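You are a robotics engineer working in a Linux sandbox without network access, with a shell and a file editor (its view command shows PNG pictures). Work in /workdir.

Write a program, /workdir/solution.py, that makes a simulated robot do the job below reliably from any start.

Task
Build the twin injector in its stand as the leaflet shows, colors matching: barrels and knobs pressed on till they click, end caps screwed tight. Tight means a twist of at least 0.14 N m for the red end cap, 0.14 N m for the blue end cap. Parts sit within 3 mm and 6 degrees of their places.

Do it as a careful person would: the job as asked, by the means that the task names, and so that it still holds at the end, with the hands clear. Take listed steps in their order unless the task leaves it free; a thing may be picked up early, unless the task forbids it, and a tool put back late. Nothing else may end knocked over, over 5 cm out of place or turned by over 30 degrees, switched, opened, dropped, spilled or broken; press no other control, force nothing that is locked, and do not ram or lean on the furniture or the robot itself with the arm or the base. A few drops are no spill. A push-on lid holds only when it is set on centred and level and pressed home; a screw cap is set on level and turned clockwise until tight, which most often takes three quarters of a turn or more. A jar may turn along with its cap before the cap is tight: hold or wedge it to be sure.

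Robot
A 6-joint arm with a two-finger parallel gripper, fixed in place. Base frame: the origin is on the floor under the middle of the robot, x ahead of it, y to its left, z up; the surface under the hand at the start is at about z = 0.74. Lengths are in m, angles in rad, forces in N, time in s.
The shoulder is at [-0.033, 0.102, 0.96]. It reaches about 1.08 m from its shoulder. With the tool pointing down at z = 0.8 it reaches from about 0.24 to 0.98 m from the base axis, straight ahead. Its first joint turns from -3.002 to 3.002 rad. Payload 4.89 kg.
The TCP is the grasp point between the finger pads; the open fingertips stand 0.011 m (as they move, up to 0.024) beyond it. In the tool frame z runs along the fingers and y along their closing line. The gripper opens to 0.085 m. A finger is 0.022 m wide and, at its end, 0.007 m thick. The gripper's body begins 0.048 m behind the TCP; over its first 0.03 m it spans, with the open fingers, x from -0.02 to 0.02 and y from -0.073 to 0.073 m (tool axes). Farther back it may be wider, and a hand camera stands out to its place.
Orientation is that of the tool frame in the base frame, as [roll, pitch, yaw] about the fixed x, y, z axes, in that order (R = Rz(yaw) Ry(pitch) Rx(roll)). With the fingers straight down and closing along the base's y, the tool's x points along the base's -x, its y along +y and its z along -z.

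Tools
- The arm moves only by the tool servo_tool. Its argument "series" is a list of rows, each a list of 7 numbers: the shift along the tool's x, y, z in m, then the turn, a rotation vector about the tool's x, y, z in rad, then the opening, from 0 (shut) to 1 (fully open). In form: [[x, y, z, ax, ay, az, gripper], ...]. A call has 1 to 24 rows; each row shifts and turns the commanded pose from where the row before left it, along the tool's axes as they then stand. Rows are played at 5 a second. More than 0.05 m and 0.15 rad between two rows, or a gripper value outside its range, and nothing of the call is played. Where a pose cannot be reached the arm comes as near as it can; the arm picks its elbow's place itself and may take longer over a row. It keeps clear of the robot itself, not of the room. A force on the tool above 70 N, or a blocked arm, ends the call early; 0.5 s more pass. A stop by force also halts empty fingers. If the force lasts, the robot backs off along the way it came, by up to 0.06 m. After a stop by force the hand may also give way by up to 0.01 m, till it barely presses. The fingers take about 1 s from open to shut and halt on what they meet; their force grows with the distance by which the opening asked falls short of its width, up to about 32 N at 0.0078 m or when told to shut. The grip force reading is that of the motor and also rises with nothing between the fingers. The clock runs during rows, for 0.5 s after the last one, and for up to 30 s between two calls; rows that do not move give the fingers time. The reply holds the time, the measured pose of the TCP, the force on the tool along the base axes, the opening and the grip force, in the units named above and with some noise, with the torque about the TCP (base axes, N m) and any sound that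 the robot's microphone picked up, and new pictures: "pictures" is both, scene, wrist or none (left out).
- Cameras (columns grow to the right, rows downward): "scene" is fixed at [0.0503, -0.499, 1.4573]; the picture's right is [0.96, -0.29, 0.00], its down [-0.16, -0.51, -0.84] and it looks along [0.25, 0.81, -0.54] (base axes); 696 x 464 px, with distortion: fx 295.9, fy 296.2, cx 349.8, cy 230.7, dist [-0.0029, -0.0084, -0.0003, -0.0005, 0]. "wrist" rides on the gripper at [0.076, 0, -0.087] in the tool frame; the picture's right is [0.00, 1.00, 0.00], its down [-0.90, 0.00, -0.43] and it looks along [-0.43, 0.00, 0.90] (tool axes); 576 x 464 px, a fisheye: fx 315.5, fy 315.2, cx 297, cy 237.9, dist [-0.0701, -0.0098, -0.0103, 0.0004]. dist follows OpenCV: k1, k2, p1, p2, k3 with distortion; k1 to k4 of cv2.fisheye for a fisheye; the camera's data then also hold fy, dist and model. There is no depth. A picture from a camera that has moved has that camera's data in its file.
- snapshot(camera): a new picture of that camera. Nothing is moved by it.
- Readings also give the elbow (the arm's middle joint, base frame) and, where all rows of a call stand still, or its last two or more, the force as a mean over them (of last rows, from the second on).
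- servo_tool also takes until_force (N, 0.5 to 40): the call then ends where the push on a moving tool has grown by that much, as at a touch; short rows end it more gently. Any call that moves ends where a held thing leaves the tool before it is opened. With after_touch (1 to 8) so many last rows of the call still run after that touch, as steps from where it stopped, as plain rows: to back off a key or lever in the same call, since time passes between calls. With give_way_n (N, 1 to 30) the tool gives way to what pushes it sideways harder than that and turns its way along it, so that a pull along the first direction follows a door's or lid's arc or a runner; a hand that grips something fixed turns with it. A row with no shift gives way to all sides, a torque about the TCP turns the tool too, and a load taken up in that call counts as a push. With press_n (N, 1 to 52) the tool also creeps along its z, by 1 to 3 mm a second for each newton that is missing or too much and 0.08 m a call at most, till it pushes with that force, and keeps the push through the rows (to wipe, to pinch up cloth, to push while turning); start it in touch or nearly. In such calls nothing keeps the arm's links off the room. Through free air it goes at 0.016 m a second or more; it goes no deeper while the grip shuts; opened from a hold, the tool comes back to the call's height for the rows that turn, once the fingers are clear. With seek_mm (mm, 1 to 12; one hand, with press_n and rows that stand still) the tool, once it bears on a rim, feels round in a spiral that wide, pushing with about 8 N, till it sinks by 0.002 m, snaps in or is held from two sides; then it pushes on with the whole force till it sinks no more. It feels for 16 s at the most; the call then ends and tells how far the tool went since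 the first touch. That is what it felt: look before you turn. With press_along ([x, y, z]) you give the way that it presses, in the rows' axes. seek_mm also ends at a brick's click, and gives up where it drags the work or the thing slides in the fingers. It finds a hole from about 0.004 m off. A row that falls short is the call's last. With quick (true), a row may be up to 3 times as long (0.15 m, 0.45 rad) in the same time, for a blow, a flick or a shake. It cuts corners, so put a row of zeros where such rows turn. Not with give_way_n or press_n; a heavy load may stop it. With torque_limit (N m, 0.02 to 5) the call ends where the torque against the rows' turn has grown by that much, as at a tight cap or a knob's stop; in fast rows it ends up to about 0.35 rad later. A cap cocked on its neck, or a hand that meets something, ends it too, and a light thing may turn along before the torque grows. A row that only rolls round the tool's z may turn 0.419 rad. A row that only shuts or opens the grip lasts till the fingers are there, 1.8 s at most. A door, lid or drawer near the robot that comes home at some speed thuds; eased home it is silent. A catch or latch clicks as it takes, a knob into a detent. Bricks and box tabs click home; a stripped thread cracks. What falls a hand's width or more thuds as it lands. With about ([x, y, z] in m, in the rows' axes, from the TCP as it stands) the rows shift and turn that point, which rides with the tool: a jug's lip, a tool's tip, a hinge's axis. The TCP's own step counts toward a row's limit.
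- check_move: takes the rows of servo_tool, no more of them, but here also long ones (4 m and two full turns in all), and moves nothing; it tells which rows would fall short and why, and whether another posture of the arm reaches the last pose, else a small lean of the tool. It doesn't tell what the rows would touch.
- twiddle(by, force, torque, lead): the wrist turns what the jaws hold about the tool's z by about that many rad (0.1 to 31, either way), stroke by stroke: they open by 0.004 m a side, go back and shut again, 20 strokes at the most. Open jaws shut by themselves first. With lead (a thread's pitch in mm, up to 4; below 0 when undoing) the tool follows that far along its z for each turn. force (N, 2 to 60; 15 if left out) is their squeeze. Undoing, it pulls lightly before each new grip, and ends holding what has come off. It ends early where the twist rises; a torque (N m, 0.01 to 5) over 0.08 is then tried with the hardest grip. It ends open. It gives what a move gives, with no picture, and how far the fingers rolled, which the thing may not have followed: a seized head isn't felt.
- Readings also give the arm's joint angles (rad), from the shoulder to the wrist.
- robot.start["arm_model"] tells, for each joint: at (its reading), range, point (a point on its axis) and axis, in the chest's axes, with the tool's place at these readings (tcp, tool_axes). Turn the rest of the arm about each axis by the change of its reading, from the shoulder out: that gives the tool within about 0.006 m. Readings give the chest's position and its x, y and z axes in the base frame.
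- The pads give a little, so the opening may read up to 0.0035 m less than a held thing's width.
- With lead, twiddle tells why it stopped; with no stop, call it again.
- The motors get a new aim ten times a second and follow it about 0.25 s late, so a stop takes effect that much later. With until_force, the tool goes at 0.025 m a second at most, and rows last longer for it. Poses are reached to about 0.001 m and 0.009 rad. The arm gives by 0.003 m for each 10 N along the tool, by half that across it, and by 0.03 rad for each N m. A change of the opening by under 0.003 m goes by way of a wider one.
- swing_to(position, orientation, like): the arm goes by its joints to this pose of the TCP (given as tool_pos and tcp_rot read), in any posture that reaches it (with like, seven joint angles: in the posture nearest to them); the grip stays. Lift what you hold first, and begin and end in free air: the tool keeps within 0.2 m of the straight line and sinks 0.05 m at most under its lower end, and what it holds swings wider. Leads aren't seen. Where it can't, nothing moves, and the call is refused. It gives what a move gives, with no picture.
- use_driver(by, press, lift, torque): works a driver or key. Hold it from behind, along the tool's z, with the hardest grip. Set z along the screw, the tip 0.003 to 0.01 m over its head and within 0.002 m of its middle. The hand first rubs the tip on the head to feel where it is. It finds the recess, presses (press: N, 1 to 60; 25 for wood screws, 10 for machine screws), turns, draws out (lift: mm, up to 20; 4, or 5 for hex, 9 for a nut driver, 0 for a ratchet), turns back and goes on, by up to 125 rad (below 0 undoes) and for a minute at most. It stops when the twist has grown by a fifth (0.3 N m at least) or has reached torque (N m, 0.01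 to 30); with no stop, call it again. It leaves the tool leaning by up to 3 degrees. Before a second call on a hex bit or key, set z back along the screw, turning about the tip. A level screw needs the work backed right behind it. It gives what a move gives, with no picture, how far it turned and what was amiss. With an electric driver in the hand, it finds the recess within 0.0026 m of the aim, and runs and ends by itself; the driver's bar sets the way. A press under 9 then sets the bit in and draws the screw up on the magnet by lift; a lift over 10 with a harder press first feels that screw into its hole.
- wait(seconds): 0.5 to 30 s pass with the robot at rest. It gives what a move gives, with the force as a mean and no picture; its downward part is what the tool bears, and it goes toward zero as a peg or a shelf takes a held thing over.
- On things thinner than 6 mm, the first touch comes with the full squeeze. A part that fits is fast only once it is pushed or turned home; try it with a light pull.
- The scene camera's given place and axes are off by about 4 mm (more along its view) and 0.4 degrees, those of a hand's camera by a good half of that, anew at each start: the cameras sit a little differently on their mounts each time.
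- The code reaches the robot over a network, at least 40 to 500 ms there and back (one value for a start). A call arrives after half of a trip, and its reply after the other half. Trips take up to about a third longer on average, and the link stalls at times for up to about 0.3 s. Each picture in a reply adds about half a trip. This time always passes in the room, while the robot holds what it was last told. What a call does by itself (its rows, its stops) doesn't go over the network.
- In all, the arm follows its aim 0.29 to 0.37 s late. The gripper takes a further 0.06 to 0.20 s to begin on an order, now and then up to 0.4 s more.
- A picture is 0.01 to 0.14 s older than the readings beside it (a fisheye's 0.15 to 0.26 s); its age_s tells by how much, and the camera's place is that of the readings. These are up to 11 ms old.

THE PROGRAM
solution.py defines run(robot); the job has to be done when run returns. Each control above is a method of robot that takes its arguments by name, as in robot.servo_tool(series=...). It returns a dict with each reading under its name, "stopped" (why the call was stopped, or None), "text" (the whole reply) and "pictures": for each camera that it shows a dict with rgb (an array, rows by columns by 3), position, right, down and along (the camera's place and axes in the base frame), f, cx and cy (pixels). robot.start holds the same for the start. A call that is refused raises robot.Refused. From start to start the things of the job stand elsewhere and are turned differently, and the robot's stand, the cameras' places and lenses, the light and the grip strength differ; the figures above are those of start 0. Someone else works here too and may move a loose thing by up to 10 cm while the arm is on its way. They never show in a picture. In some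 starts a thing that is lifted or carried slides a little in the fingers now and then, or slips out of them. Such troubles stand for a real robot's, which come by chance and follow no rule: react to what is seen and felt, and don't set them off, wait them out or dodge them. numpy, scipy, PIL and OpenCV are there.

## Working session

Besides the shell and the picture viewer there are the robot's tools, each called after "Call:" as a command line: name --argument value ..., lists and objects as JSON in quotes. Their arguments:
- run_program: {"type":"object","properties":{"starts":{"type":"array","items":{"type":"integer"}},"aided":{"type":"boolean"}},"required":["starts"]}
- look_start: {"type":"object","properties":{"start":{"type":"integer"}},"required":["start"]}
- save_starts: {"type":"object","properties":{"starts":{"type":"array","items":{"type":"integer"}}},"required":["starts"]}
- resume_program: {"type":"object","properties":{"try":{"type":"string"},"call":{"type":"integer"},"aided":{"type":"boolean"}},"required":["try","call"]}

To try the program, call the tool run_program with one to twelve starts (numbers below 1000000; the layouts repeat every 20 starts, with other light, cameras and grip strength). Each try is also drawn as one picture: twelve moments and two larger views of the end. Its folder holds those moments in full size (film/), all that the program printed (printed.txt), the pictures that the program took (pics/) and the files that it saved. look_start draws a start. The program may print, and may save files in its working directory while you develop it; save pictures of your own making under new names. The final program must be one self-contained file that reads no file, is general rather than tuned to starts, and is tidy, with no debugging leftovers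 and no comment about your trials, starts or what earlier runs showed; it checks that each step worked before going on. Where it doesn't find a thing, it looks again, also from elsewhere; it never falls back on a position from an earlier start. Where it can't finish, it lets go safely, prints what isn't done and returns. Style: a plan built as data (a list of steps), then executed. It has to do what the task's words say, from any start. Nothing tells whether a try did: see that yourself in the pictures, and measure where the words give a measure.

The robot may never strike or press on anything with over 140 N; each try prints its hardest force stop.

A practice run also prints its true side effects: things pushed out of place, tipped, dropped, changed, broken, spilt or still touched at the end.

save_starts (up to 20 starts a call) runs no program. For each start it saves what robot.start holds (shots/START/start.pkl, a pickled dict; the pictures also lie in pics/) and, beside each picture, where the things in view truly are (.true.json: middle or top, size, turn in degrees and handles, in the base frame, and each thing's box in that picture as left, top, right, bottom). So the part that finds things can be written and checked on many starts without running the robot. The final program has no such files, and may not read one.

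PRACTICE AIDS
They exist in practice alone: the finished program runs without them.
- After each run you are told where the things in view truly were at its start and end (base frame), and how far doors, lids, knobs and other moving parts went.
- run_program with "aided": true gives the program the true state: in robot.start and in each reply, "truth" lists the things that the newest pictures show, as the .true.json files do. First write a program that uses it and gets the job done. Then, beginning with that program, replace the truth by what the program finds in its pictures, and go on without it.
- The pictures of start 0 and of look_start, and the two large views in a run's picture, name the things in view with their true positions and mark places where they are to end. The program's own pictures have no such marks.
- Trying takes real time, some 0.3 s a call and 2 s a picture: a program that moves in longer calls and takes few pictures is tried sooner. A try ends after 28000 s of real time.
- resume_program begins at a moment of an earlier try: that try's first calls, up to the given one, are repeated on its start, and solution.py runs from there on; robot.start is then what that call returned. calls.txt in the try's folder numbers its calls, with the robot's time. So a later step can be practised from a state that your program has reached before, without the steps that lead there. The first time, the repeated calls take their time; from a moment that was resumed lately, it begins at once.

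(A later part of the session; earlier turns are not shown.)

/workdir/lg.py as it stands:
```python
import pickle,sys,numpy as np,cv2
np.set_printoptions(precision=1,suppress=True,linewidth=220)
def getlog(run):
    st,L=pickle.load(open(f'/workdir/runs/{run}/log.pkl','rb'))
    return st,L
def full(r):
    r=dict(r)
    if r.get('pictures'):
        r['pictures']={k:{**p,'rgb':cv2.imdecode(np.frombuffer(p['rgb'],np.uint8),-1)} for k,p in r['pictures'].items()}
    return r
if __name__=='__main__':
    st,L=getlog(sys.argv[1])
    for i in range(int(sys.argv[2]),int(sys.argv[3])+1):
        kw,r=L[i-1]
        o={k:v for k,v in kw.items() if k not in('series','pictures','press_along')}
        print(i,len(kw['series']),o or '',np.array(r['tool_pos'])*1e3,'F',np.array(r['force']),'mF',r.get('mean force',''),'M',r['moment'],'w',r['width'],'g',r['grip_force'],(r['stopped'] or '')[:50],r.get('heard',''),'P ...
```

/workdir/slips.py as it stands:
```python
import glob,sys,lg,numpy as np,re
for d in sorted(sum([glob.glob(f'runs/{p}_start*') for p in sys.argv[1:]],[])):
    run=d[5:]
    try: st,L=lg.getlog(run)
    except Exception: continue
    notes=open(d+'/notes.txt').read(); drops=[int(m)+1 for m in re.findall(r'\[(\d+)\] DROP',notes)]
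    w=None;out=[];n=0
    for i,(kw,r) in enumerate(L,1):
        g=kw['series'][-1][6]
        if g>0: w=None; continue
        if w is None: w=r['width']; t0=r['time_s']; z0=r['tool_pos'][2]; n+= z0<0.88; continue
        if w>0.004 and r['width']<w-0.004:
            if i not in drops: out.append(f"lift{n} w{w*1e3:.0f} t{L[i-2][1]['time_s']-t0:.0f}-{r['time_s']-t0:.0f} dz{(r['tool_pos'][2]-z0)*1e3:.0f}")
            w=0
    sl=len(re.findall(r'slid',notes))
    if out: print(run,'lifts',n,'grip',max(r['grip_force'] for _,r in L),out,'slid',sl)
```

Call:
run_program --starts '[46,47,48,49,50,51,52,53,54,55]'

```text
start 46: the program ran to its end; ended at 743 s after 330 calls; force stops 0; side effects: none; picture: runs/026_start46/film.png
truly, at the start (base frame, m): injector stand middle [0.868, 0.026, 0.766], turned -125.0 degrees; blending block middle [0.755, 0.136, 0.764], turned -131.0 degrees; plunger middle [0.662, -0.079, 0.817], turned -62.0 degrees; plunger middle [0.699, -0.14, 0.817], turned -22.0 degrees; gold yoke middle [0.586, -0.192, 0.746], turned 117.0 degrees; red barrel middle [0.796, 0.232, 0.799], turned -50.0 degrees; red end cap middle [0.63, -0.007, 0.749], turned 101.0 degrees; push-on knob middle [0.73, -0.019, 0.752], turned 148.0 degrees; blue barrel middle [0.839, 0.303, 0.799], turned 63.0 degrees; blue end cap middle [0.778, -0.214, 0.749], turned 1.0 degrees; push-on knob middle [0.898, -0.12, 0.752], turned -81.0 degrees
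truly, at the end (base frame, m): injector stand middle [0.868, 0.026, 0.766], turned -125.0 degrees; blending block middle [0.867, 0.025, 0.784], turned -125.0 degrees; plunger middle [0.888, 0.055, 0.891], turned -77.0 degrees; plunger middle [0.847, -0.003, 0.891], turned -47.0 degrees; gold yoke middle [0.867, 0.026, 0.955], turned -125.0 degrees; red barrel middle [0.888, 0.055, 0.853], turned -106.0 degrees; red end cap middle [0.888, 0.055, 0.91], turned 78.0 degrees; push-on knob middle [0.846, -0.003, 0.973], turned -148.0 degrees; blue barrel middle [0.846, -0.004, 0.853], turned 47.0 degrees; blue end cap middle [0.846, -0.004, 0.91], turned -5.0 degrees; push-on knob middle [0.888, 0.055, 0.973], turned -5.0 degrees; leaflet middle [1.0, -0.248, 0.873], turned -135.0 degrees; barrel board middle [0.99, 0.24, 0.751], turned -135.0 degrees
1 troubles, 0 drops; The injector is built. calls 330 cpu 145 grip 36.4

start 47: the program ran to its end; ended at 717 s after 173 calls; force stops 0; side effects: none; picture: runs/026_start47/film.png
truly, at the start (base frame, m): injector stand middle [0.604, 0.393, 0.766], turned -141.0 degrees; blending block middle [0.361, 0.46, 0.766], turned -45.0 degrees; plunger middle [0.673, 0.144, 0.817], turned -8.0 degrees; plunger middle [0.824, -0.091, 0.817], turned -161.0 degrees; gold yoke middle [0.898, -0.013, 0.746], turned 42.0 degrees; red barrel middle [0.302, 0.677, 0.759], turned -132.0 degrees; red end cap middle [0.804, 0.308, 0.749], turned 21.0 degrees; push-on knob middle [0.623, 0.228, 0.752], turned 91.0 degrees; blue barrel middle [0.271, 0.412, 0.799], turned -146.0 degrees; blue end cap middle [0.767, 0.113, 0.749], turned 24.0 degrees; push-on knob middle [0.836, 0.24, 0.752], turned 99.0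 degrees
truly, at the end (base frame, m): injector stand middle [0.604, 0.393, 0.766], turned -141.0 degrees; blending block middle [0.604, 0.393, 0.784], turned -141.0 degrees; plunger middle [0.673, 0.144, 0.817], turned -8.0 degrees; plunger middle [0.824, -0.091, 0.817], turned -161.0 degrees; gold yoke middle [0.898, -0.013, 0.746], turned 42.0 degrees; red barrel middle [0.633, 0.416, 0.854], turned 163.0 degrees; red end cap middle [0.804, 0.308, 0.749], turned 21.0 degrees; push-on knob middle [0.623, 0.228, 0.752], turned 91.0 degrees; blue barrel middle [0.126, -0.158, 0.064], turned 110.0 degrees; blue end cap middle [0.767, 0.113, 0.749], turned 24.0 degrees; push-on knob middle [0.836, 0.24, 0.752], turned 99.0 degrees; leaflet middle [0.788, 0.594, 0.873], turned -49.0 degrees; barrel board middle [0.396, 0.495, 0.751], turned -45.0 degrees
2 troubles, 0 drops; Giving up: the blue barrel is not in sight calls 173 cpu 295 grip 30.6

start 48: the program ran to its end; ended at 790 s after 302 calls; force stops 0; side effects: none; picture: runs/026_start48/film.png
truly, at the start (base frame, m): injector stand middle [0.593, 0.106, 0.766], turned -131.0 degrees; blending block middle [0.506, 0.457, 0.764], turned -125.0 degrees; plunger middle [0.848, -0.266, 0.817], turned 77.0 degrees; plunger middle [0.818, -0.032, 0.817], turned -178.0 degrees; gold yoke middle [0.822, 0.107, 0.746], turned 106.0 degrees; red barrel middle [0.652, 0.362, 0.799], turned 73.0 degrees; red end cap middle [0.958, 0.0, 0.749], turned -73.0 degrees; push-on knob middle [0.759, -0.192, 0.752], turned 5.0 degrees; blue barrel middle [0.416, 0.109, 0.799], turned -129.0 degrees; blue end cap middle [0.787, -0.105, 0.749], turned -9.0 degrees; push-on knob middle [0.664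, -0.059, 0.752], turned -54.0 degrees
truly, at the end (base frame, m): injector stand middle [0.593, 0.106, 0.766], turned -131.0 degrees; blending block middle [0.593, 0.106, 0.784], turned -131.0 degrees; plunger middle [0.616, 0.133, 0.891], turned 76.0 degrees; plunger middle [0.57, 0.078, 0.891], turned 153.0 degrees; gold yoke middle [0.593, 0.106, 0.955], turned -130.0 degrees; red barrel middle [0.617, 0.133, 0.853], turned 22.0 degrees; red end cap middle [0.617, 0.133, 0.91], turned -95.0 degrees; push-on knob middle [0.57, 0.078, 0.973], turned 85.0 degrees; blue barrel middle [0.57, 0.078, 0.853], turned -58.0 degrees; blue end cap middle [0.57, 0.078, 0.91], turned -28.0 degrees; push-on knob middle [0.616, 0.133, 0.973], turned 16.0 degrees; barrel board middle [0.467, 0.283, 0.751], turned -45.0 degrees
0 troubles, 0 drops; The injector is built. calls 302 cpu 113 grip 35.6

start 49: the program ran to its end; ended at 772 s after 345 calls; force stops 0; side effects: none; picture: runs/026_start49/film.png
truly, at the start (base frame, m): injector stand middle [0.743, 0.075, 0.766], turned 110.0 degrees; blending block middle [0.671, 0.324, 0.764], turned -45.0 degrees; plunger middle [0.605, -0.074, 0.817], turned 162.0 degrees; plunger middle [0.772, -0.21, 0.817], turned -61.0 degrees; gold yoke middle [0.728, -0.108, 0.746], turned -32.0 degrees; red barrel middle [0.574, 0.133, 0.799], turned 29.0 degrees; red end cap middle [0.902, -0.002, 0.749], turned -66.0 degrees; push-on knob middle [0.942, -0.16, 0.752], turned 117.0 degrees; blue barrel middle [0.472, 0.09, 0.799], turned 175.0 degrees; blue end cap middle [0.842, -0.312, 0.749], turned -77.0 degrees; push-on knob middle [0.881, -0.086, 0.752], turned 152.0 degrees
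truly, at the end (base frame, m): injector stand middle [0.743, 0.075, 0.766], turned 110.0 degrees; blending block middle [0.743, 0.075, 0.784], turned 109.0 degrees; plunger middle [0.732, 0.109, 0.892], turned -57.0 degrees; gold yoke middle [0.744, 0.075, 0.955], turned -71.0 degrees; red barrel middle [0.755, 0.041, 0.854], turned -7.0 degrees; red end cap middle [0.755, 0.041, 0.91], turned -88.0 degrees; push-on knob middle [0.755, 0.042, 0.973], turned 66.0 degrees; blue barrel middle [0.731, 0.109, 0.854], turned 120.0 degrees; blue end cap middle [0.732, 0.109, 0.91], turned -83.0 degrees; push-on knob middle [0.732, 0.109, 0.973], turned 100.0 degrees; leaflet middle [0.959, 0.3, 0.873], turned -43.0 degrees; barrel board middle [0.467, 0.283, 0.751], turned -45.0 degrees
0 troubles, 0 drops; The injector is built. calls 345 cpu 115 grip 27.5

start 50: the program ran to its end; ended at 774 s after 354 calls; force stops 0; side effects: none; picture: runs/026_start50/film.png
truly, at the start (base frame, m): injector stand middle [0.621, 0.195, 0.766], turned -142.0 degrees; blending block middle [0.696, 0.347, 0.764], turned -75.0 degrees; plunger middle [0.763, 0.278, 0.817], turned -147.0 degrees; plunger middle [0.724, 0.043, 0.817], turned -166.0 degrees; gold yoke middle [0.954, -0.172, 0.746], turned 152.0 degrees; red barrel middle [0.496, 0.131, 0.799], turned -178.0 degrees; red end cap middle [0.858, -0.039, 0.749], turned -11.0 degrees; push-on knob middle [0.819, -0.089, 0.752], turned 45.0 degrees; blue barrel middle [0.353, 0.291, 0.799], turned -136.0 degrees; blue end cap middle [0.988, -0.087, 0.749], turned -163.0 degrees; push-on knob middle [0.716, -0.033, 0.752], turned -87.0 degrees; barrel board middle [0.467, 0.354, 0.751], turned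 -45.0 degrees
truly, at the end (base frame, m): injector stand middle [0.621, 0.195, 0.766], turned -142.0 degrees; blending block middle [0.621, 0.194, 0.784], turned -142.0 degrees; plunger middle [0.65, 0.216, 0.891], turned -174.0 degrees; plunger middle [0.593, 0.172, 0.892], turned 178.0 degrees; gold yoke middle [0.621, 0.193, 0.955], turned -142.0 degrees; red barrel middle [0.65, 0.217, 0.854], turned 165.0 degrees; red end cap middle [0.65, 0.216, 0.91], turned -23.0 degrees; push-on knob middle [0.65, 0.216, 0.973], turned 104.0 degrees; blue barrel middle [0.593, 0.172, 0.854], turned 169.0 degrees; blue end cap middle [0.593, 0.172, 0.91], turned -177.0 degrees; push-on knob middle [0.593, 0.172, 0.973], turned -39.0 degrees; barrel board middle [0.467, 0.354, 0.751], turned -45.0 degrees
1 troubles, 0 drops; The injector is built. calls 354 cpu 137 grip 26.3

start 51: the program ran to its end; ended at 782 s after 310 calls; force stops 0; side effects: none; picture: runs/026_start51/film.png
truly, at the start (base frame, m): injector stand middle [0.649, 0.225, 0.766], turned -55.0 degrees; blending block middle [0.44, 0.102, 0.764], turned 156.0 degrees; plunger middle [0.613, -0.147, 0.817], turned -67.0 degrees; plunger middle [0.842, -0.199, 0.817], turned -123.0 degrees; gold yoke middle [0.716, -0.028, 0.746], turned -167.0 degrees; red barrel middle [0.514, 0.359, 0.799], turned 30.0 degrees; red end cap middle [0.607, -0.018, 0.749], turned -130.0 degrees; push-on knob middle [0.63, 0.06, 0.752], turned -67.0 degrees; blue barrel middle [0.483, 0.196, 0.799], turned 130.0 degrees; blue end cap middle [0.848, -0.031, 0.749], turned 44.0 degrees; push-on knob middle [0.745, 0.13, 0.752], turned -135.0 degrees
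truly, at the end (base frame, m): injector stand middle [0.649, 0.225, 0.766], turned -55.0 degrees; blending block middle [0.649, 0.225, 0.784], turned -55.0 degrees; plunger middle [0.629, 0.254, 0.891], turned -62.0 degrees; plunger middle [0.669, 0.195, 0.891], turned -120.0 degrees; gold yoke middle [0.649, 0.224, 0.955], turned 125.0 degrees; red barrel middle [0.628, 0.255, 0.854], turned -11.0 degrees; red end cap middle [0.628, 0.255, 0.91], turned -130.0 degrees; push-on knob middle [0.629, 0.254, 0.973], turned -106.0 degrees; blue barrel middle [0.669, 0.196, 0.853], turned 79.0 degrees; blue end cap middle [0.669, 0.196, 0.91], turned 37.0 degrees; push-on knob middle [0.669, 0.195, 0.973], turned 171.0 degrees; leaflet middle [0.74, 0.406, 0.873], turned -46.0 degrees; barrel board middle [0.361, 0.318, 0.751], turned -45.0 degrees
0 troubles, 0 drops; The injector is built. calls 310 cpu 127 grip 20.5

start 52: the program ran to its end; ended at 789 s after 346 calls; force stops 0; side effects: none; picture: runs/026_start52/film.png
truly, at the start (base frame, m): injector stand middle [0.772, 0.248, 0.766], turned 11.0 degrees; blending block middle [0.598, 0.571, 0.765], turned 93.0 degrees; plunger middle [0.959, 0.061, 0.817], turned -6.0 degrees; plunger middle [0.828, 0.062, 0.817], turned -86.0 degrees; gold yoke middle [0.902, 0.164, 0.746], turned 36.0 degrees; red barrel middle [0.585, 0.124, 0.799], turned -41.0 degrees; red end cap middle [0.679, 0.075, 0.749], turned -48.0 degrees; push-on knob middle [0.987, 0.15, 0.752], turned 76.0 degrees; blue barrel middle [0.42, 0.28, 0.799], turned 19.0 degrees; blue end cap middle [0.914, -0.002, 0.749], turned 151.0 degrees; push-on knob middle [0.986, -0.061, 0.752], turned -102.0 degrees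; barrel board middle [0.597, 0.43, 0.751], turned -14.0 degrees
truly, at the end (base frame, m): injector stand middle [0.772, 0.248, 0.766], turned 11.0 degrees; blending block middle [0.772, 0.248, 0.784], turned 11.0 degrees; plunger middle [0.737, 0.241, 0.891], turned -95.0 degrees; gold yoke middle [0.773, 0.248, 0.955], turned 11.0 degrees; red barrel middle [0.737, 0.241, 0.853], turned -60.0 degrees; red end cap middle [0.737, 0.241, 0.91], turned -58.0 degrees; push-on knob middle [0.808, 0.254, 0.973], turned 77.0 degrees; blue barrel middle [0.808, 0.254, 0.854], turned -21.0 degrees; blue end cap middle [0.808, 0.254, 0.91], turned 141.0 degrees; push-on knob middle [0.737, 0.241, 0.973], turned -96.0 degrees; leaflet middle [0.932, 0.482, 0.873], turned -45.0 degrees; barrel board middle [0.597, 0.43, 0.751], turned -14.0 degrees
0 troubles, 0 drops; The injector is built. calls 346 cpu 127 grip 40.4

start 53: the program ran to its end; ended at 776 s after 310 calls; force stops 0; side effects: none; picture: runs/026_start53/film.png
truly, at the start (base frame, m): injector stand middle [0.67, -0.245, 0.766], turned -120.0 degrees; blending block middle [0.429, -0.105, 0.764], turned -177.0 degrees; plunger middle [0.522, -0.271, 0.817], turned -42.0 degrees; plunger middle [0.683, -0.399, 0.817], turned 138.0 degrees; gold yoke middle [0.62, -0.586, 0.746], turned 90.0 degrees; red barrel middle [0.626, 0.147, 0.799], turned 62.0 degrees; red end cap middle [0.452, -0.209, 0.749], turned -167.0 degrees; push-on knob middle [0.547, -0.345, 0.752], turned 82.0 degrees; blue barrel middle [0.383, 0.073, 0.799], turned 151.0 degrees; blue end cap middle [0.523, -0.463, 0.749], turned -11.0 degrees; push-on knob middle [0.593, -0.713, 0.752], turned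 -6.0 degrees; barrel board middle [0.53, 0.02, 0.751], turned -90.0 degrees
truly, at the end (base frame, m): injector stand middle [0.67, -0.245, 0.766], turned -120.0 degrees; blending block middle [0.671, -0.245, 0.784], turned -120.0 degrees; plunger middle [0.653, -0.276, 0.892], turned -68.0 degrees; plunger middle [0.689, -0.214, 0.892], turned 121.0 degrees; gold yoke middle [0.671, -0.245, 0.955], turned 60.0 degrees; red barrel middle [0.689, -0.214, 0.854], turned 4.0 degrees; red end cap middle [0.689, -0.214, 0.91], turned -165.0 degrees; push-on knob middle [0.69, -0.214, 0.973], turned 12.0 degrees; blue barrel middle [0.653, -0.276, 0.854], turned 55.0 degrees; blue end cap middle [0.653, -0.276, 0.91], turned -36.0 degrees; push-on knob middle [0.653, -0.276, 0.973], turned -67.0 degrees; leaflet middle [0.9, -0.261, 0.873], turned -92.0 degrees; barrel board middle [0.53, 0.02, 0.751], turned -90.0 degrees
0 troubles, 0 drops; The injector is built. calls 310 cpu 116 grip 26.7

start 54: the program ran to its end; ended at 1231 s after 397 calls; force stops 0; side effects: ti knob0 on the floor; picture: runs/026_start54/film.png
truly, at the start (base frame, m): injector stand middle [0.607, 0.199, 0.766], turned 31.0 degrees; blending block middle [0.212, 0.293, 0.765], turned 45.0 degrees; plunger middle [0.72, -0.169, 0.817], turned -42.0 degrees; plunger middle [0.868, 0.14, 0.817], turned -43.0 degrees; gold yoke middle [0.543, -0.035, 0.746], turned -171.0 degrees; red barrel middle [0.426, 0.163, 0.799], turned -10.0 degrees; red end cap middle [0.612, -0.11, 0.749], turned -1.0 degrees; push-on knob middle [0.666, -0.189, 0.752], turned -64.0 degrees; blue barrel middle [0.524, 0.387, 0.799], turned 64.0 degrees; blue end cap middle [0.503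, 0.085, 0.749], turned 139.0 degrees; push-on knob middle [0.719, 0.105, 0.752], turned 140.0 degrees
truly, at the end (base frame, m): injector stand middle [0.607, 0.199, 0.766], turned 31.0 degrees; blending block middle [0.607, 0.198, 0.784], turned 31.0 degrees; plunger middle [0.638, 0.216, 0.892], turned -30.0 degrees; plunger middle [0.576, 0.179, 0.892], turned -65.0 degrees; gold yoke middle [0.608, 0.197, 0.955], turned -149.0 degrees; red barrel middle [0.576, 0.18, 0.854], turned -28.0 degrees; red end cap middle [0.576, 0.179, 0.91], turned 9.0 degrees; push-on knob middle [0.183, -0.294, 0.014], turned 93.0 degrees; blue barrel middle [0.638, 0.217, 0.854], turned 9.0 degrees; blue end cap middle [0.638, 0.217, 0.91], turned 136.0 degrees; push-on knob middle [0.576, 0.179, 0.973], turned 168.0 degrees; leaflet middle [0.742, 0.399, 0.873], turned -43.0 degrees; barrel board middle [0.345, 0.337, 0.751], turned -32.0 degrees
4 troubles, 0 drops; Giving up: the knob is not in sight calls 397 cpu 367 grip 20.9

start 55: the program ran to its end; ended at 778 s after 358 calls; force stops 0; side effects: none; picture: runs/026_start55/film.png
truly, at the start (base frame, m): injector stand middle [0.612, 0.11, 0.766], turned -170.0 degrees; blending block middle [0.736, 0.269, 0.764], turned 141.0 degrees; plunger middle [0.774, 0.048, 0.817], turned -99.0 degrees; plunger middle [0.829, 0.218, 0.817], turned -78.0 degrees; gold yoke middle [0.87, -0.069, 0.746], turned -51.0 degrees; red barrel middle [0.603, 0.411, 0.799], turned -60.0 degrees; red end cap middle [0.996, -0.113, 0.749], turned -5.0 degrees; push-on knob middle [0.729, -0.09, 0.752], turned -72.0 degrees; blue barrel middle [0.484, 0.487, 0.759], turned 134.0 degrees; blue end cap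 middle [0.969, 0.186, 0.749], turned -125.0 degrees; push-on knob middle [0.646, -0.05, 0.752], turned 64.0 degrees; barrel board middle [0.394, 0.325, 0.751], turned -45.0 degrees; leaflet middle [0.822, 0.515, 0.873], turned -45.0 degrees
truly, at the end (base frame, m): injector stand middle [0.612, 0.11, 0.766], turned -170.0 degrees; blending block middle [0.613, 0.11, 0.784], turned -170.0 degrees; plunger middle [0.648, 0.116, 0.891], turned -110.0 degrees; plunger middle [0.578, 0.102, 0.892], turned -160.0 degrees; gold yoke middle [0.613, 0.109, 0.955], turned 11.0 degrees; red barrel middle [0.648, 0.116, 0.853], turned -111.0 degrees; red end cap middle [0.648, 0.116, 0.91], turned -6.0 degrees; push-on knob middle [0.648, 0.116, 0.973], turned -43.0 degrees; blue barrel middle [0.578, 0.103, 0.854], turned 97.0 degrees; blue end cap middle [0.578, 0.103, 0.91], turned 159.0 degrees; push-on knob middle [0.578, 0.102, 0.973], turned 94.0 degrees; barrel board middle [0.394, 0.325, 0.751], turned -45.0 degrees
0 troubles, 0 drops; The injector is built. calls 358 cpu 137 grip 35.4
```

```bash
cd /workdir && cat nt.sh dr.sh; grep -n "PRINT" runs/026_start*/notes.txt; python3 slips.py 026
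```

```text
#!/bin/bash
# nt.sh run from to : notes between call numbers
awk -v a=$2 -v b=$3 '{n=substr($1,2)+0} n>=a && n<=b' runs/$1/notes.txt | grep -v "  cand" | grep -v "^\[[0-9]*\] check" | sed -e "s/stopped in row \([0-9]*\): the force on the tool changed.*/STOP\1/; s/'until_force'/u/; s/'press_n'/p/; s/'torque_limit'/tq/; s/      call//" | cut -c1-${4:-150}
#!/bin/bash
# dr.sh run from to: troubles, finds and transfers
awk -v a=${2:-16} -v b=${3:-9999} '{n=substr($1,2)+0} n>=a && n<=b' runs/$1/notes.txt | grep "DROP\|PRINT\|found\|transfer" | sed -e 's/PRINT [^:]*: //; s/== transfer/T/; s/ *\([0-9]\)\.[0-9]*/\1/g; s/ h[0-9]* c[0-9]*//' | cut -c1-${4:-100}
runs/026_start46/notes.txt:180:[134] PRINT red cap: the fingers did not get round the red cap
runs/026_start46/notes.txt:285:[330] PRINT The injector is built.
runs/026_start47/notes.txt:189:[118] PRINT blue barrel: the blue barrel is not seen in its place
runs/026_start47/notes.txt:445:[170] PRINT Giving up: the blue barrel is not in sight
runs/026_start47/notes.txt:446:[173] PRINT Not done: blue barrel, plunger on the red side, plunger on the blue side, red cap, blue cap, yoke, knob on the red side, knob on the blue side
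runs/026_start48/notes.txt:250:[302] PRINT The injector is built.
runs/026_start49/notes.txt:249:[345] PRINT The injector is built.
runs/026_start50/notes.txt:177:[125] PRINT red cap: the red cap is not as it was seen
runs/026_start50/notes.txt:292:[354] PRINT The injector is built.
runs/026_start51/notes.txt:258:[310] PRINT The injector is built.
runs/026_start52/notes.txt:288:[346] PRINT The injector is built.
runs/026_start53/notes.txt:261:[310] PRINT The injector is built.
runs/026_start54/notes.txt:148:[25] PRINT block: the part has left the fingers
runs/026_start54/notes.txt:252:[137] PRINT plunger on the blue side: the part has left the fingers
runs/026_start54/notes.txt:345:[321] PRINT knob on the red side: the part has left the fingers
runs/026_start54/notes.txt:584:[394] PRINT Giving up: the knob is not in sight
runs/026_start54/notes.txt:585:[397] PRINT Not done: knob on the blue side
runs/026_start55/notes.txt:306:[358] PRINT The injector is built.
026_start54 lifts 12 grip 20.9 ['lift1 w44 t0-3 dz76', 'lift6 w9 t0-3 dz71', 'lift11 w28 t2-5 dz170'] slid 0
```

View /workdir/runs/026_start47/film.png

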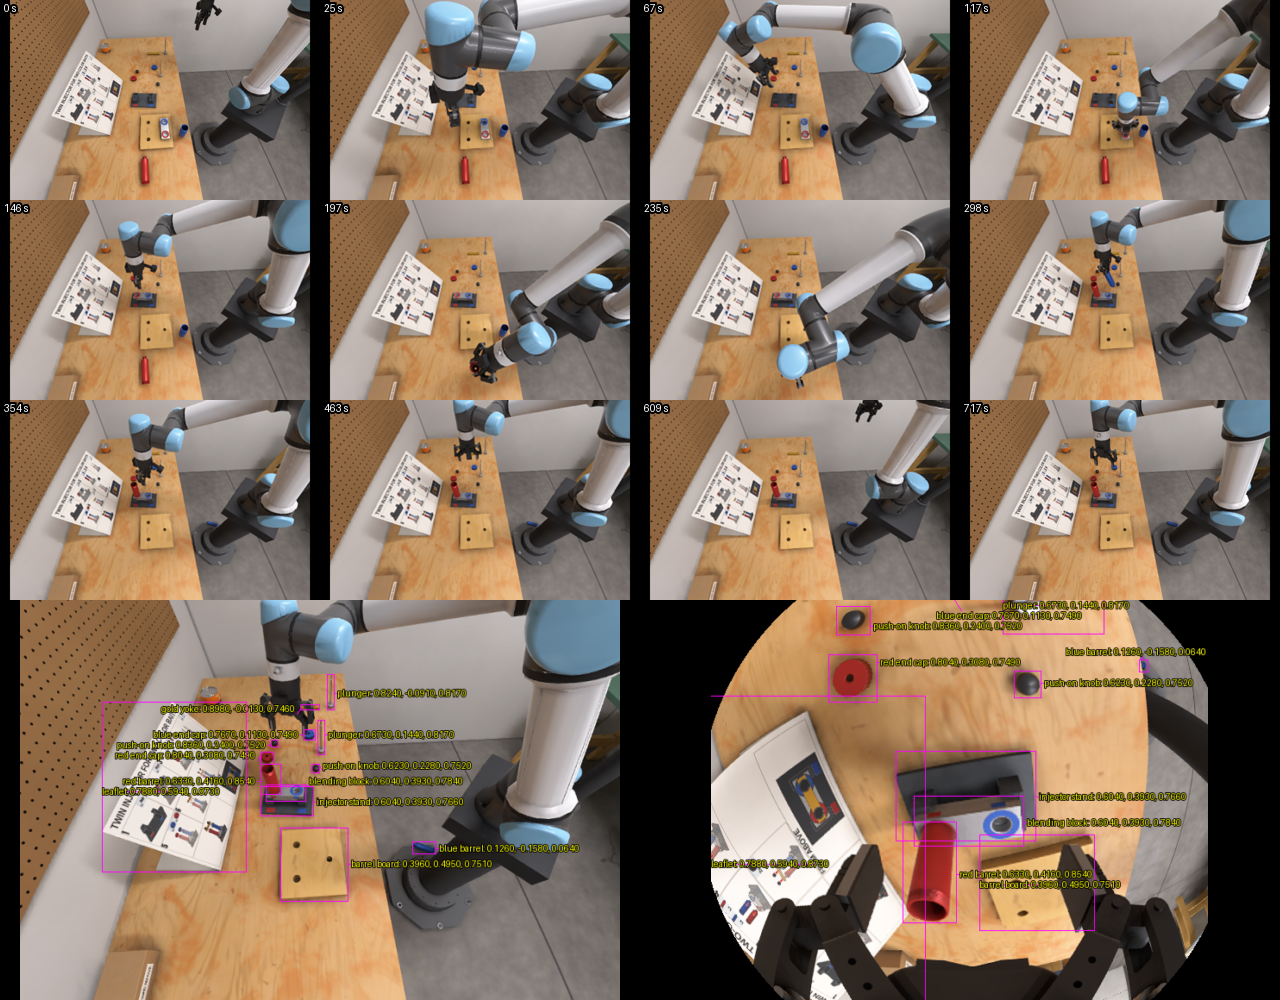

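View /workdir/runs/026_start54/film.png

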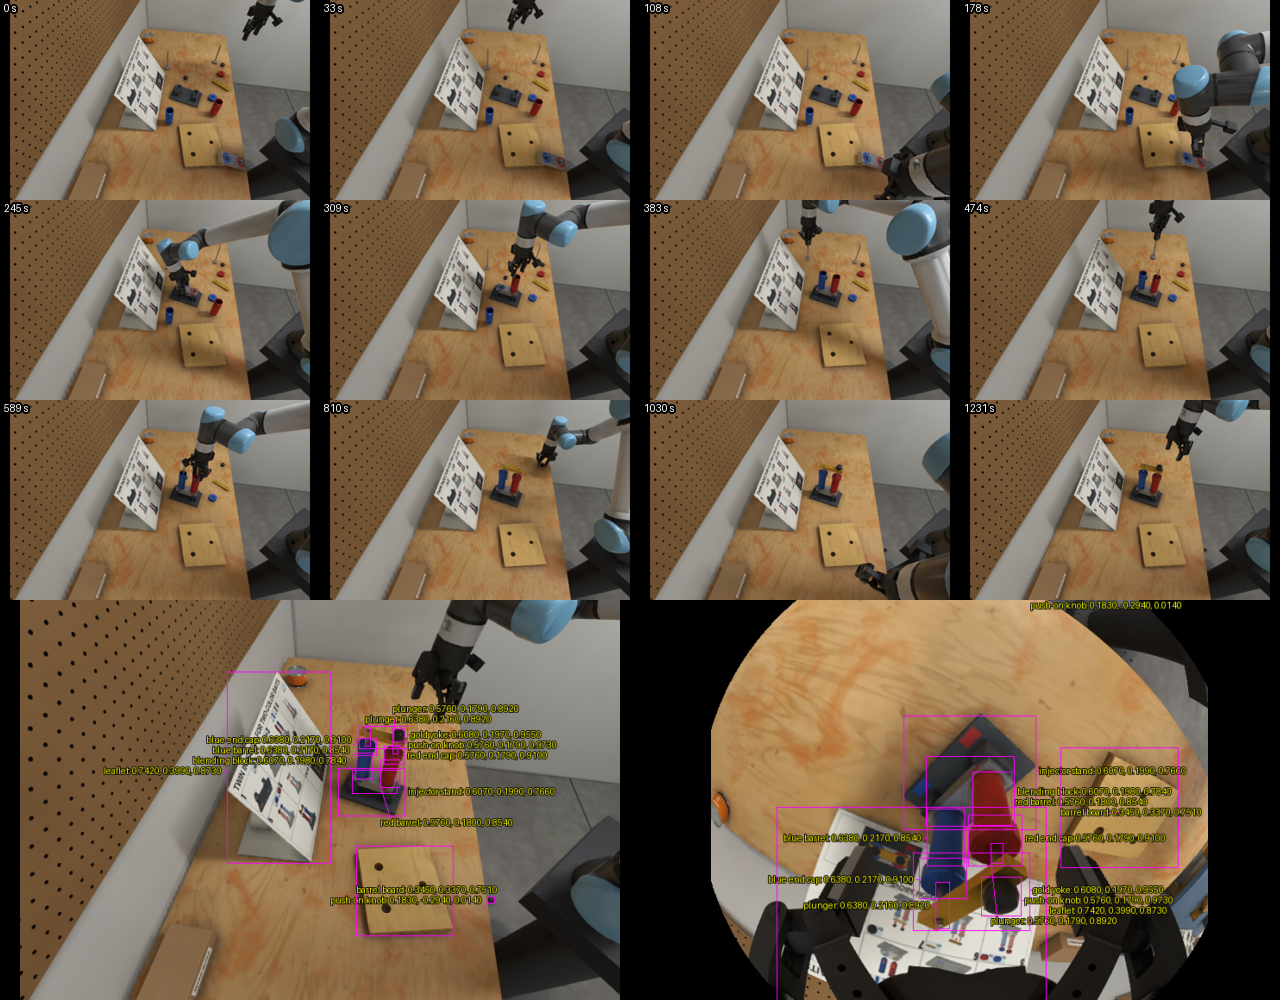

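```bash
cd /workdir && ./nt.sh 026_start47 84 122 190; echo; ./nt.sh 026_start54 312 330 190; python3 lg.py 026_start54 316 326
```

```text
[84] 19 {u: 6} [270.  412.9 841.2] F [ 0.   0.4 -0.2] Mz -0.02 w 0.054   
[88] target blue barrel s0.64 m0.64 n182 d[-0.2  0.2  0. ] r[-0.  0. -0.]
[90] load blue barrel s0.26/0.64 n176 d[-0.   0.1 -0. ] r[-0.  0.  0.]
[90] slid blue barrel s0.31 m0.31 n241 d[ -6.9  -1.8 -31.6] r[-25.   74.1   0.2]
[90] stand s0.77 n864 d[ 0.7 -0.5  0. ] r[ 0.  -0.  -0.4] [604.3 392.2 740. ] t0.0 y-140.5
[97] 5 {u: 4} [575.9 367.3 915.3] F [ 0.2  0.3 -1.1] Mz -0.03 w 0.0373 STOP3
[98] 8 {p: 5.0} [576.2 367.9 913.7] F [-0.1  0.4  4.1] Mz 0.02 w 0.0373   
[100] 4 {u: 4} [576.2 367.8 913.3] F [-0.7 -0.7  0.2] Mz 0.01 w 0.0373 STOP2
[101] 8 {p: 5.0} [575.8 368.1 913. ] F [-0.7 -1.1  5. ] Mz 0.01 w 0.0373   
[104] 4 {u: 4} [575.8 367.9 912.8] F [-0.6  0.1 -0.2] Mz 0.0 w 0.0373 STOP3
[105] 8 {p: 5.0} [575.2 367.3 907.7] F [-0.4 -0.7  0.7] Mz 0.05 w 0.0373   
[106] 2 {u: 4} [575.4 367.5 900.6] F [-1.5 -0.9  1.8] Mz 0.03 w 0.0373   
[107] 8 {p: 5.0} [574.8 368.1 896.4] F [-1.8 -2.   0.9] Mz 0.07 w 0.0373   
[107] sink 3.01
[108] 8 {p: 9.0} [575.2 368.4 887.8] F [-1.8 -2.2  2.3] Mz 0.05 w 0.0373   
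[109] 8 {p: 13.4} [575.8 368.4 874. ] F [-0.6 -1.3  4.1] Mz 0.04 w 0.0373   
[110] 8 {p: 17.8} [576.7 368.8 858.8] F [ 0.4 -0.8  7. ] Mz 0.01 w 0.0369   
[111] 8 {p: 22.200000000000003} [578.  369.8 843.9] F [ 3.5  0.6 11.9] Mz 0.02 w 0.0369   
[112] 8 {p: 26.6} [578.1 369.9 841.4] F [ 0.8 -1.1 24.6] Mz 0.0 w 0.0369   
[113] 8 {p: 31.0} [578.1 370.2 831.1] F [ 0.1 -1.9 24.6] Mz -0.01 w 0.0369   
[118] stand s0.95 n508 d[-0.4  0.7  0. ] r[-0.  -0.   3.1] [603.9 392.9 740. ] t0.0 y-140.4
[118] built blue barrel s0.10 m0.10 n353 d[-0.8 -0.1 -2.9] r[-0.1  0.7  0. ]
[118] PRINT blue barrel: the blue barrel is not seen in its place
[119] 3 {} [575.1 368.7 899.9] F [-0.7 -0.3  0.3] Mz -0.02 w 0.0542  thud, thud 

[312] target knob s0.78 m0.39 n140 d[ 0.3 -1.   0. ] r[-0. -0.  0.]
[313] target knob s0.65 m0.50 n202 d[0.3 0.4 0. ] r[ 0.  0. -0.]
[315] 14 {u: 6} [ 666.8 -189.2  769.5] F [ 1.1  0.4 -0.3] Mz -0.01 w 0.043   
[319] target knob s0.40 m0.27 n172 d[-0.2 -0.1  0. ] r[-0. -0.  0.]
[321] 17 {} [676.8 -21.7 937.5] F [-0.4  2.2  1. ] Mz 0.0 w 0.0001 stopped in row 9: the held thing left the tool; the commande thud 
[321] PRINT knob on the red side: the part has left the fingers
[322] 3 {} [677.5 -24.3 936.3] F [ 0.1  0.6 -0.7] Mz -0.02 w 0.0001  thud 
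[328] == transfer knob final (0, 0, 10.5) h0.0 c0.3 from [718.8 104.5 767.5] t180.0 y-179.8 to [576.7 179.  988.4] t180.0 y-148.7 43 43
[330] target knob s0.75 m0.39 n140 d[-0.2  0.2  0. ] r[ 0.  0. -0.]
316 3  [ 666.8 -189.2  767.4] F [ 0.5 -0.2  0.3] mF [0.28, -0.08, 0.05] M [0.03, 0.0, 0.0] w 0.043 g 0.0    t809.1
317 1  [ 666.8 -189.2  767.4] F [ 0.5 -0.9  1. ] mF  M [-0.02, -0.01, -0.01] w 0.043 g 0.1    t810.2
318 1  [ 666.1 -188.7  767.9] F [ 0.3 -0.3  0.4] mF  M [0.03, 0.01, -0.03] w 0.043 g 0.1    t811.2
319 2  [ 666.1 -188.7  767.9] F [-0.4 -0.5  0.9] mF [-0.05, -0.1, 0.24] M [0.01, -0.01, -0.01] w 0.0276 g 19.9   PIC t813.0
320 4  [ 666.4 -187.8  815.7] F [-0.2  0.7 -0.4] mF  M [-0.01, -0.02, -0.02] w 0.0276 g 20.2    t815.1
321 17  [676.8 -21.7 937.5] F [-0.4  2.2  1. ] mF  M [-0.18, -0.12, 0.0] w 0.0001 g 16.1 stopped in row 9: the held thing left the tool; th thud PIC t818.1
322 3  [677.5 -24.3 936.3] F [ 0.1  0.6 -0.7] mF [0.15, 0.34, -0.05] M [0.01, 0.01, -0.02] w 0.0001 g 16.3  thud  t819.7
323 2  [677.5 -24.3 936.3] F [ 0.2 -0.2  0. ] mF [-0.2, -0.04, -0.11] M [-0.01, -0.02, 0.02] w 0.0359 g 0.0    t821.6
324 2  [677.5 -24.4 936.3] F [ 0.6 -0.2  0.5] mF [0.19, -0.15, 0.1] M [0.02, 0.02, -0.02] w 0.0359 g 0.0    t822.9
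325 2  [677.5 -24.4 936.3] F [ 1.1  0.6 -0.4] mF [-0.03, -0.02, -0.01] M [-0.01, 0.0, 0.02] w 0.0359 g 0.0    t824.4
326 17  [668.5  80.4 966.5] F [-0.4 -0.4  0.4] mF [-0.06, 0.17, -0.03] M [0.02, 0.0, 0.0] w 0.0851 g 0.1   PIC t828.6
```

```bash
cd /workdir && cat src/60_plan.py; cat sp.py lg.py
```

```text
# ---------------------------------------------------------------- choosing holds and ways

MOST_LEAN = np.radians(53)
LEAST_GAP = 1.5 * MM
HEIGHTS = [0.07, 0.13, 0.185, 0.225, 0.265, 0.305, 0.345, 0.385]
OVER_ALL = 0.185


@dataclass(eq=False)
class Hold:
    """A way to hold a part: the tool's pose in the part's frame."""
    grip: Grip
    tool: np.ndarray
    cost: float


@dataclass
class Stance:
    """The hand at a part: the part's pose, the fingers' opening, and how far it goes back and up to be clear of it."""
    part: np.ndarray
    opening: float
    back: float
    rise: float
    cost: float

    def way_off(self, tool):
        behind = tool @ pose(-self.back * Z)
        return behind, shifted(behind, self.rise * Z)


@dataclass
class Transfer:
    thing: Thing
    hold: Hold
    source: Stance
    target: Stance
    cost: float

    @property
    def grasp(self):
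        return self.source.part @ self.hold.tool


@lru_cache(maxsize=None)
def holds(kind):
    found = []
    for rank, grip in enumerate(kind.grips):
        depths = sorted({grip.depth, min(grip.depth, 8), 4, 1})
        for yaw, pitch, depth in itertools.product((0,) if kind.round else (0, np.pi),
                                                   np.radians(np.arange(-180, 180, 7.5)), depths):
            R = rot((grip.across - 1) * np.pi / 2 * X) @ hand_axes(yaw, pitch)
            tool = pose(np.array(grip.point) * MM + R[:, 2] * (depth * MM - fingertip(grip.width * MM)), R)
            cost = 0.2 * rank + 0.8 * (1 - depth / grip.depth) + 2.5 * min(abs(pitch), 0.4) + 0.1 * (pitch < 0)
            found.append(Hold(grip, tool, cost))
    return sorted(found, key=lambda hold: hold.cost)


def spun(T, count):
    """The same place, turned in even steps about the part's own axis."""
    return [T @ pose(R=rot(2 * np.pi * i / count * Z)) for i in range(count)]


def spins(thing):
    """The poses that a thing may be taken to have; a round one lying has its y level in the first."""
    if not thing.kind.round:
        return [thing.pose]
    level = heading(thing.pose[2, :2]) if slant(thing.pose) % np.pi > 0.1 else 0.0
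    return spun(thing.pose @ pose(R=rot(level * Z)), 36)


@lru_cache(maxsize=None)
def backing(shape, hold, opening, up):
    """How far the open hand must draw back before it can rise past a part. up: the vertical in the part's frame."""
    passing = (shape.skin - np.arange(0, 0.07, 6 * MM)[:, None, None] * up).reshape(-1, 3)
    least = min(hand(opening).gap(hold.tool, shape.skin), 3 * MM) - 0.5 * MM
    return next((back for back in (0, 0.02, 0.04) if hand(opening).gap(hold.tool @ pose(-back * Z), passing) > least), 0.06)


def raised(T, height, opening, load):
    """T raised till all of the hand and its load are that high."""
    low = min([hand(opening).lowest(T)] + ([load.shape.lowest(T @ load.pose)] if load else []))
    return shifted(T, max(0.0, height - low) * Z)


class Space:
    """What the arm must keep clear of. missed: poses of the tool at which a grip has failed."""

    def __init__(self, chain, things, missed):
        clouds = [thing.skin for thing in things]
        for thing in things:
            if thing.kind.name == "leaflet":
                behind = pose(thing.pose[:3, 3], rot(heading(thing.pose[:3, 0]) * Z)) @ pose(0.22 * Y)
                clouds.append(apply(behind, WALL.skin))
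        self.chain, self.trees, self.missed = chain, [cKDTree(cloud) for cloud in clouds], missed

    def gaps(self, T, q, opening, load=None):
        """How near the arm, the hand and what it holds come to each thing."""
        centres, radii = self.chain.links(q)
        bodies = [(hand(opening), T)] + ([(load.shape, T @ load.pose)] if load else [])
        gaps = [FAR]
        for tree in self.trees:
            gaps.append(min(FAR, (tree.query(centres, distance_upper_bound=0.07 + FAR)[0] - radii).min()))
            for shape, where in bodies:
                corners = apply(where, shape.corners)
                if outside(*np.maximum(tree.mins - corners.max(0), corners.min(0) - tree.maxes)) < FAR:
                    gaps[-1] = min(gaps[-1], shape.gap(where, tree.data))
        return np.array(gaps)

    def stance(self, shape, hold, parts, top=0.0, most_lean=MOST_LEAN):
        """The best of the part's poses to hold it at, if any will do. top: a height to rise clear of."""
        width = hold.grip.width * MM
        parts = np.array(parts)
        tools = parts @ hold.tool
        lean = np.arccos(np.clip(-tools[:, 2, 2], -1, 1))
        low = (tools[:, 2, :3] @ hand(width).corners.T).min(1) + tools[:, 2, 3]
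        good = (lean < most_lean) & (low > BENCH + LEAST_GAP)
        if not good.any():
            return None
        parts, tools, lean, low = parts[good], tools[good], lean[good], low[good]
        rises = np.array([max(45 * MM, shape.highest(part) + 28 * MM - z, top + 22 * MM - min(z, shape.lowest(part)))
                          for part, z in zip(parts, low)])
        q, reached = self.chain.solve([*tools, *(shifted(T, rise * Z) for T, rise in zip(tools, rises))])
        q, reached = q.reshape(2, -1, 6), reached.reshape(2, -1).all(0)
        costs = 0.5 * lean + 2 * lean ** 4 + 0.06 * np.abs(q[0, :, 5]) + 1.5 * soft(q[:, :, 2].min(0), 0.45, 0.2)
        for T in self.missed:
            alike = np.abs((tools[:, :3, 1:3] * T[:3, 1:3]).sum(1)).min(1) > 0.9
            costs += 2 * alike * (np.linalg.norm(tools[:, :3, 3] - T[:3, 3], axis=1) < 12 * MM)
        best = None
        for i in sorted(np.flatnonzero(reached), key=lambda i: costs[i]):
            for spare, extra in ((16 * MM, 0.0), (8 * MM, 0.3)):
                if best and costs[i] + extra >= best.cost:
                    break
                back = backing(shape, hold, width + spare, tuple(parts[i, 2, :3].round(2)))
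                stance = Stance(parts[i], width + spare, back, rises[i], costs[i] + extra + 20 * back)
                gaps = np.minimum(self.gaps(tools[i], q[0, i], stance.opening),
                                  self.gaps(stance.way_off(tools[i])[1], q[1, i], stance.opening))
                stance.cost += (soft(gaps, 25 * MM, 0) ** 2 + 2 * soft(gaps, 6 * MM, 0)).sum()
                if gaps.min() > LEAST_GAP and not (best and best.cost <= stance.cost):
                    best = stance
                if gaps.min() > 12 * MM:
                    break
        return best

    def transfer(self, thing, targets, top=0.0, most_lean=MOST_LEAN):
        """The best way to take a thing and set it at one of the targets, if there is one."""
        best, least, sources = None, np.inf, spins(thing)
        for hold in holds(thing.kind):
            if best and hold.cost + least > best.cost:
                break
            if (np.array(targets)[:, 2, :3] @ hold.tool[:3, 2]).min() > -np.cos(most_lean):
                continue
            if hand((hold.grip.width + 8) * MM).gap(hold.tool, thing.shape.skin) < 2 * MM:
                continue
            source = self.stance(thing.shape, hold, sources)
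            target = source and self.stance(thing.shape, hold, targets, top, most_lean)
            if target:
                cost, least = hold.cost + source.cost + target.cost, min(least, 0.7 * (source.cost + target.cost))
                if not best or cost < best.cost:
                    best = Transfer(thing, hold, source, target, cost)
        return best

    def lifted(self, T, height, opening, load):
        """T raised till all of the hand and its load are that high, and drawn in or out till the arm reaches it."""
        top, outward = raised(T, height, opening, load), toward(self.chain.bearing(T[:3, 3]))
        options = [shifted(top, 0.015 * steps * outward) for steps in sorted(range(-26, 13), key=abs)]
        return options[self.chain.solve(options)[1].argmax()]

    def climb(self, T, height, opening, load):
        """Poses from T to the lifted one, straight up as far as the arm reaches."""
        top = self.lifted(T, height, opening, load)
        straight = between(T, shifted(T, (top[2, 3] - T[2, 3]) * Z), 0.03)
        straight = straight[:np.append(self.chain.solve(straight)[1], False).argmin()]
        return straight + between(([T] + straight)[-1], top, 0.04)

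    def gaps_along(self, poses, opening, load):
        """The least gap to each thing on a way."""
        return np.min([self.gaps(T, q, opening, load) for T, q in zip(poses, self.chain.solve(poses)[0])], 0)

    def across(self, a, b):
        """Poses from a to b with the joints turning evenly."""
        q = self.chain.solve([a, b])[0]
        dense = self.chain.forward(np.linspace(*q, 41))
        shifts = np.linalg.norm(np.diff(dense[:, :3, 3], axis=0), axis=1)
        turns = np.linalg.norm(rotvec(dense[1:, :3, :3] @ dense[:-1, :3, :3].swapaxes(1, 2)), axis=1)
        return list(self.chain.forward(span(*q, 40 * max(shifts.max() / 0.04, turns.max() / 0.135)))[1:-1]) + [b]

    def route(self, start, goal, opening, load, floor):
        """Three legs of poses: up, across and down; above the floor, and no higher than they need to be."""
        best, best_margin = None, -15 * MM
        near = np.linalg.norm(goal[:2, 3] - start[:2, 3]) < 0.08
        ends = [self.gaps_along([T], opening, load) for T in (start, goal)]
        for height in [0.0] * int(near) + [height for height in HEIGHTS if height >= floor]:
            up, down = (self.climb(T, BENCH + height, opening, load) for T in (start, goal))
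            across = [raised(T, BENCH + height, opening, load) for T in self.across(up[-1], down[-1])]
            legs = [up, across, down[::-1] + [goal]]
            margin = min((self.gaps_along(leg, opening, load) - 0.7 * allowed).min()
                         for leg, allowed in zip(legs, (ends[0], FAR if height else np.minimum(*ends), ends[1])))
            if margin >= 0:
                return legs
            if margin > best_margin:
                best, best_margin = legs, margin
        if not best:
            raise NoWay("there is no clear way for the arm")
        return best
from lg import *
from PIL import Image,ImageDraw
# sp.py run:call[:x0,y0,x1,y1] ...
ims=[];cache={}
for a in sys.argv[1:]:
    p=a.split(':'); run=p[0] if '_' in p[0] else None
    if run not in cache: cache[run]=getlog(run)
    for c in p[1].split(','):
        im=Image.fromarray(full(cache[run][1][int(c)-1][1])['pictures']['wrist']['rgb'])
        if len(p)>2:
            b=tuple(map(int,p[2].split(','))); im=im.crop(b); s=420/im.width; im=im.resize((420,int(im.height*s)),Image.BICUBIC)
        ImageDraw.Draw(im).text((2,2),run[4:]+':'+c,fill=(0,255,0)); ims.append(im)
W=1728;x=y=h=0;pos=[]
for im in ims:
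    if x+im.width>W: x=0;y+=h;h=0
    pos.append((x,y));x+=im.width;h=max(h,im.height)
O=Image.new('RGB',(W if y else x,y+h))
for im,p in zip(ims,pos): O.paste(im,p)
O.save('v/a.png')
import pickle,sys,numpy as np,cv2
np.set_printoptions(precision=1,suppress=True,linewidth=220)
def getlog(run):
    st,L=pickle.load(open(f'/workdir/runs/{run}/log.pkl','rb'))
    return st,L
def full(r):
    r=dict(r)
    if r.get('pictures'):
        r['pictures']={k:{**p,'rgb':cv2.imdecode(np.frombuffer(p['rgb'],np.uint8),-1)} for k,p in r['pictures'].items()}
    return r
if __name__=='__main__':
    st,L=getlog(sys.argv[1])
    for i in range(int(sys.argv[2]),int(sys.argv[3])+1):
        kw,r=L[i-1]
        o={k:v for k,v in kw.items() if k not in('series','pictures','press_along')}
        print(i,len(kw['series']),o or '',np.array(r['tool_pos'])*1e3,'F',np.array(r['force']),'mF',r.get('mean force',''),'M',r['moment'],'w',r['width'],'g',r['grip_force'],(r['stopped'] or '')[:50],r.get('heard',''),'PIC' if r.get('pictures') else '',f"t{r['time_s']}")
```

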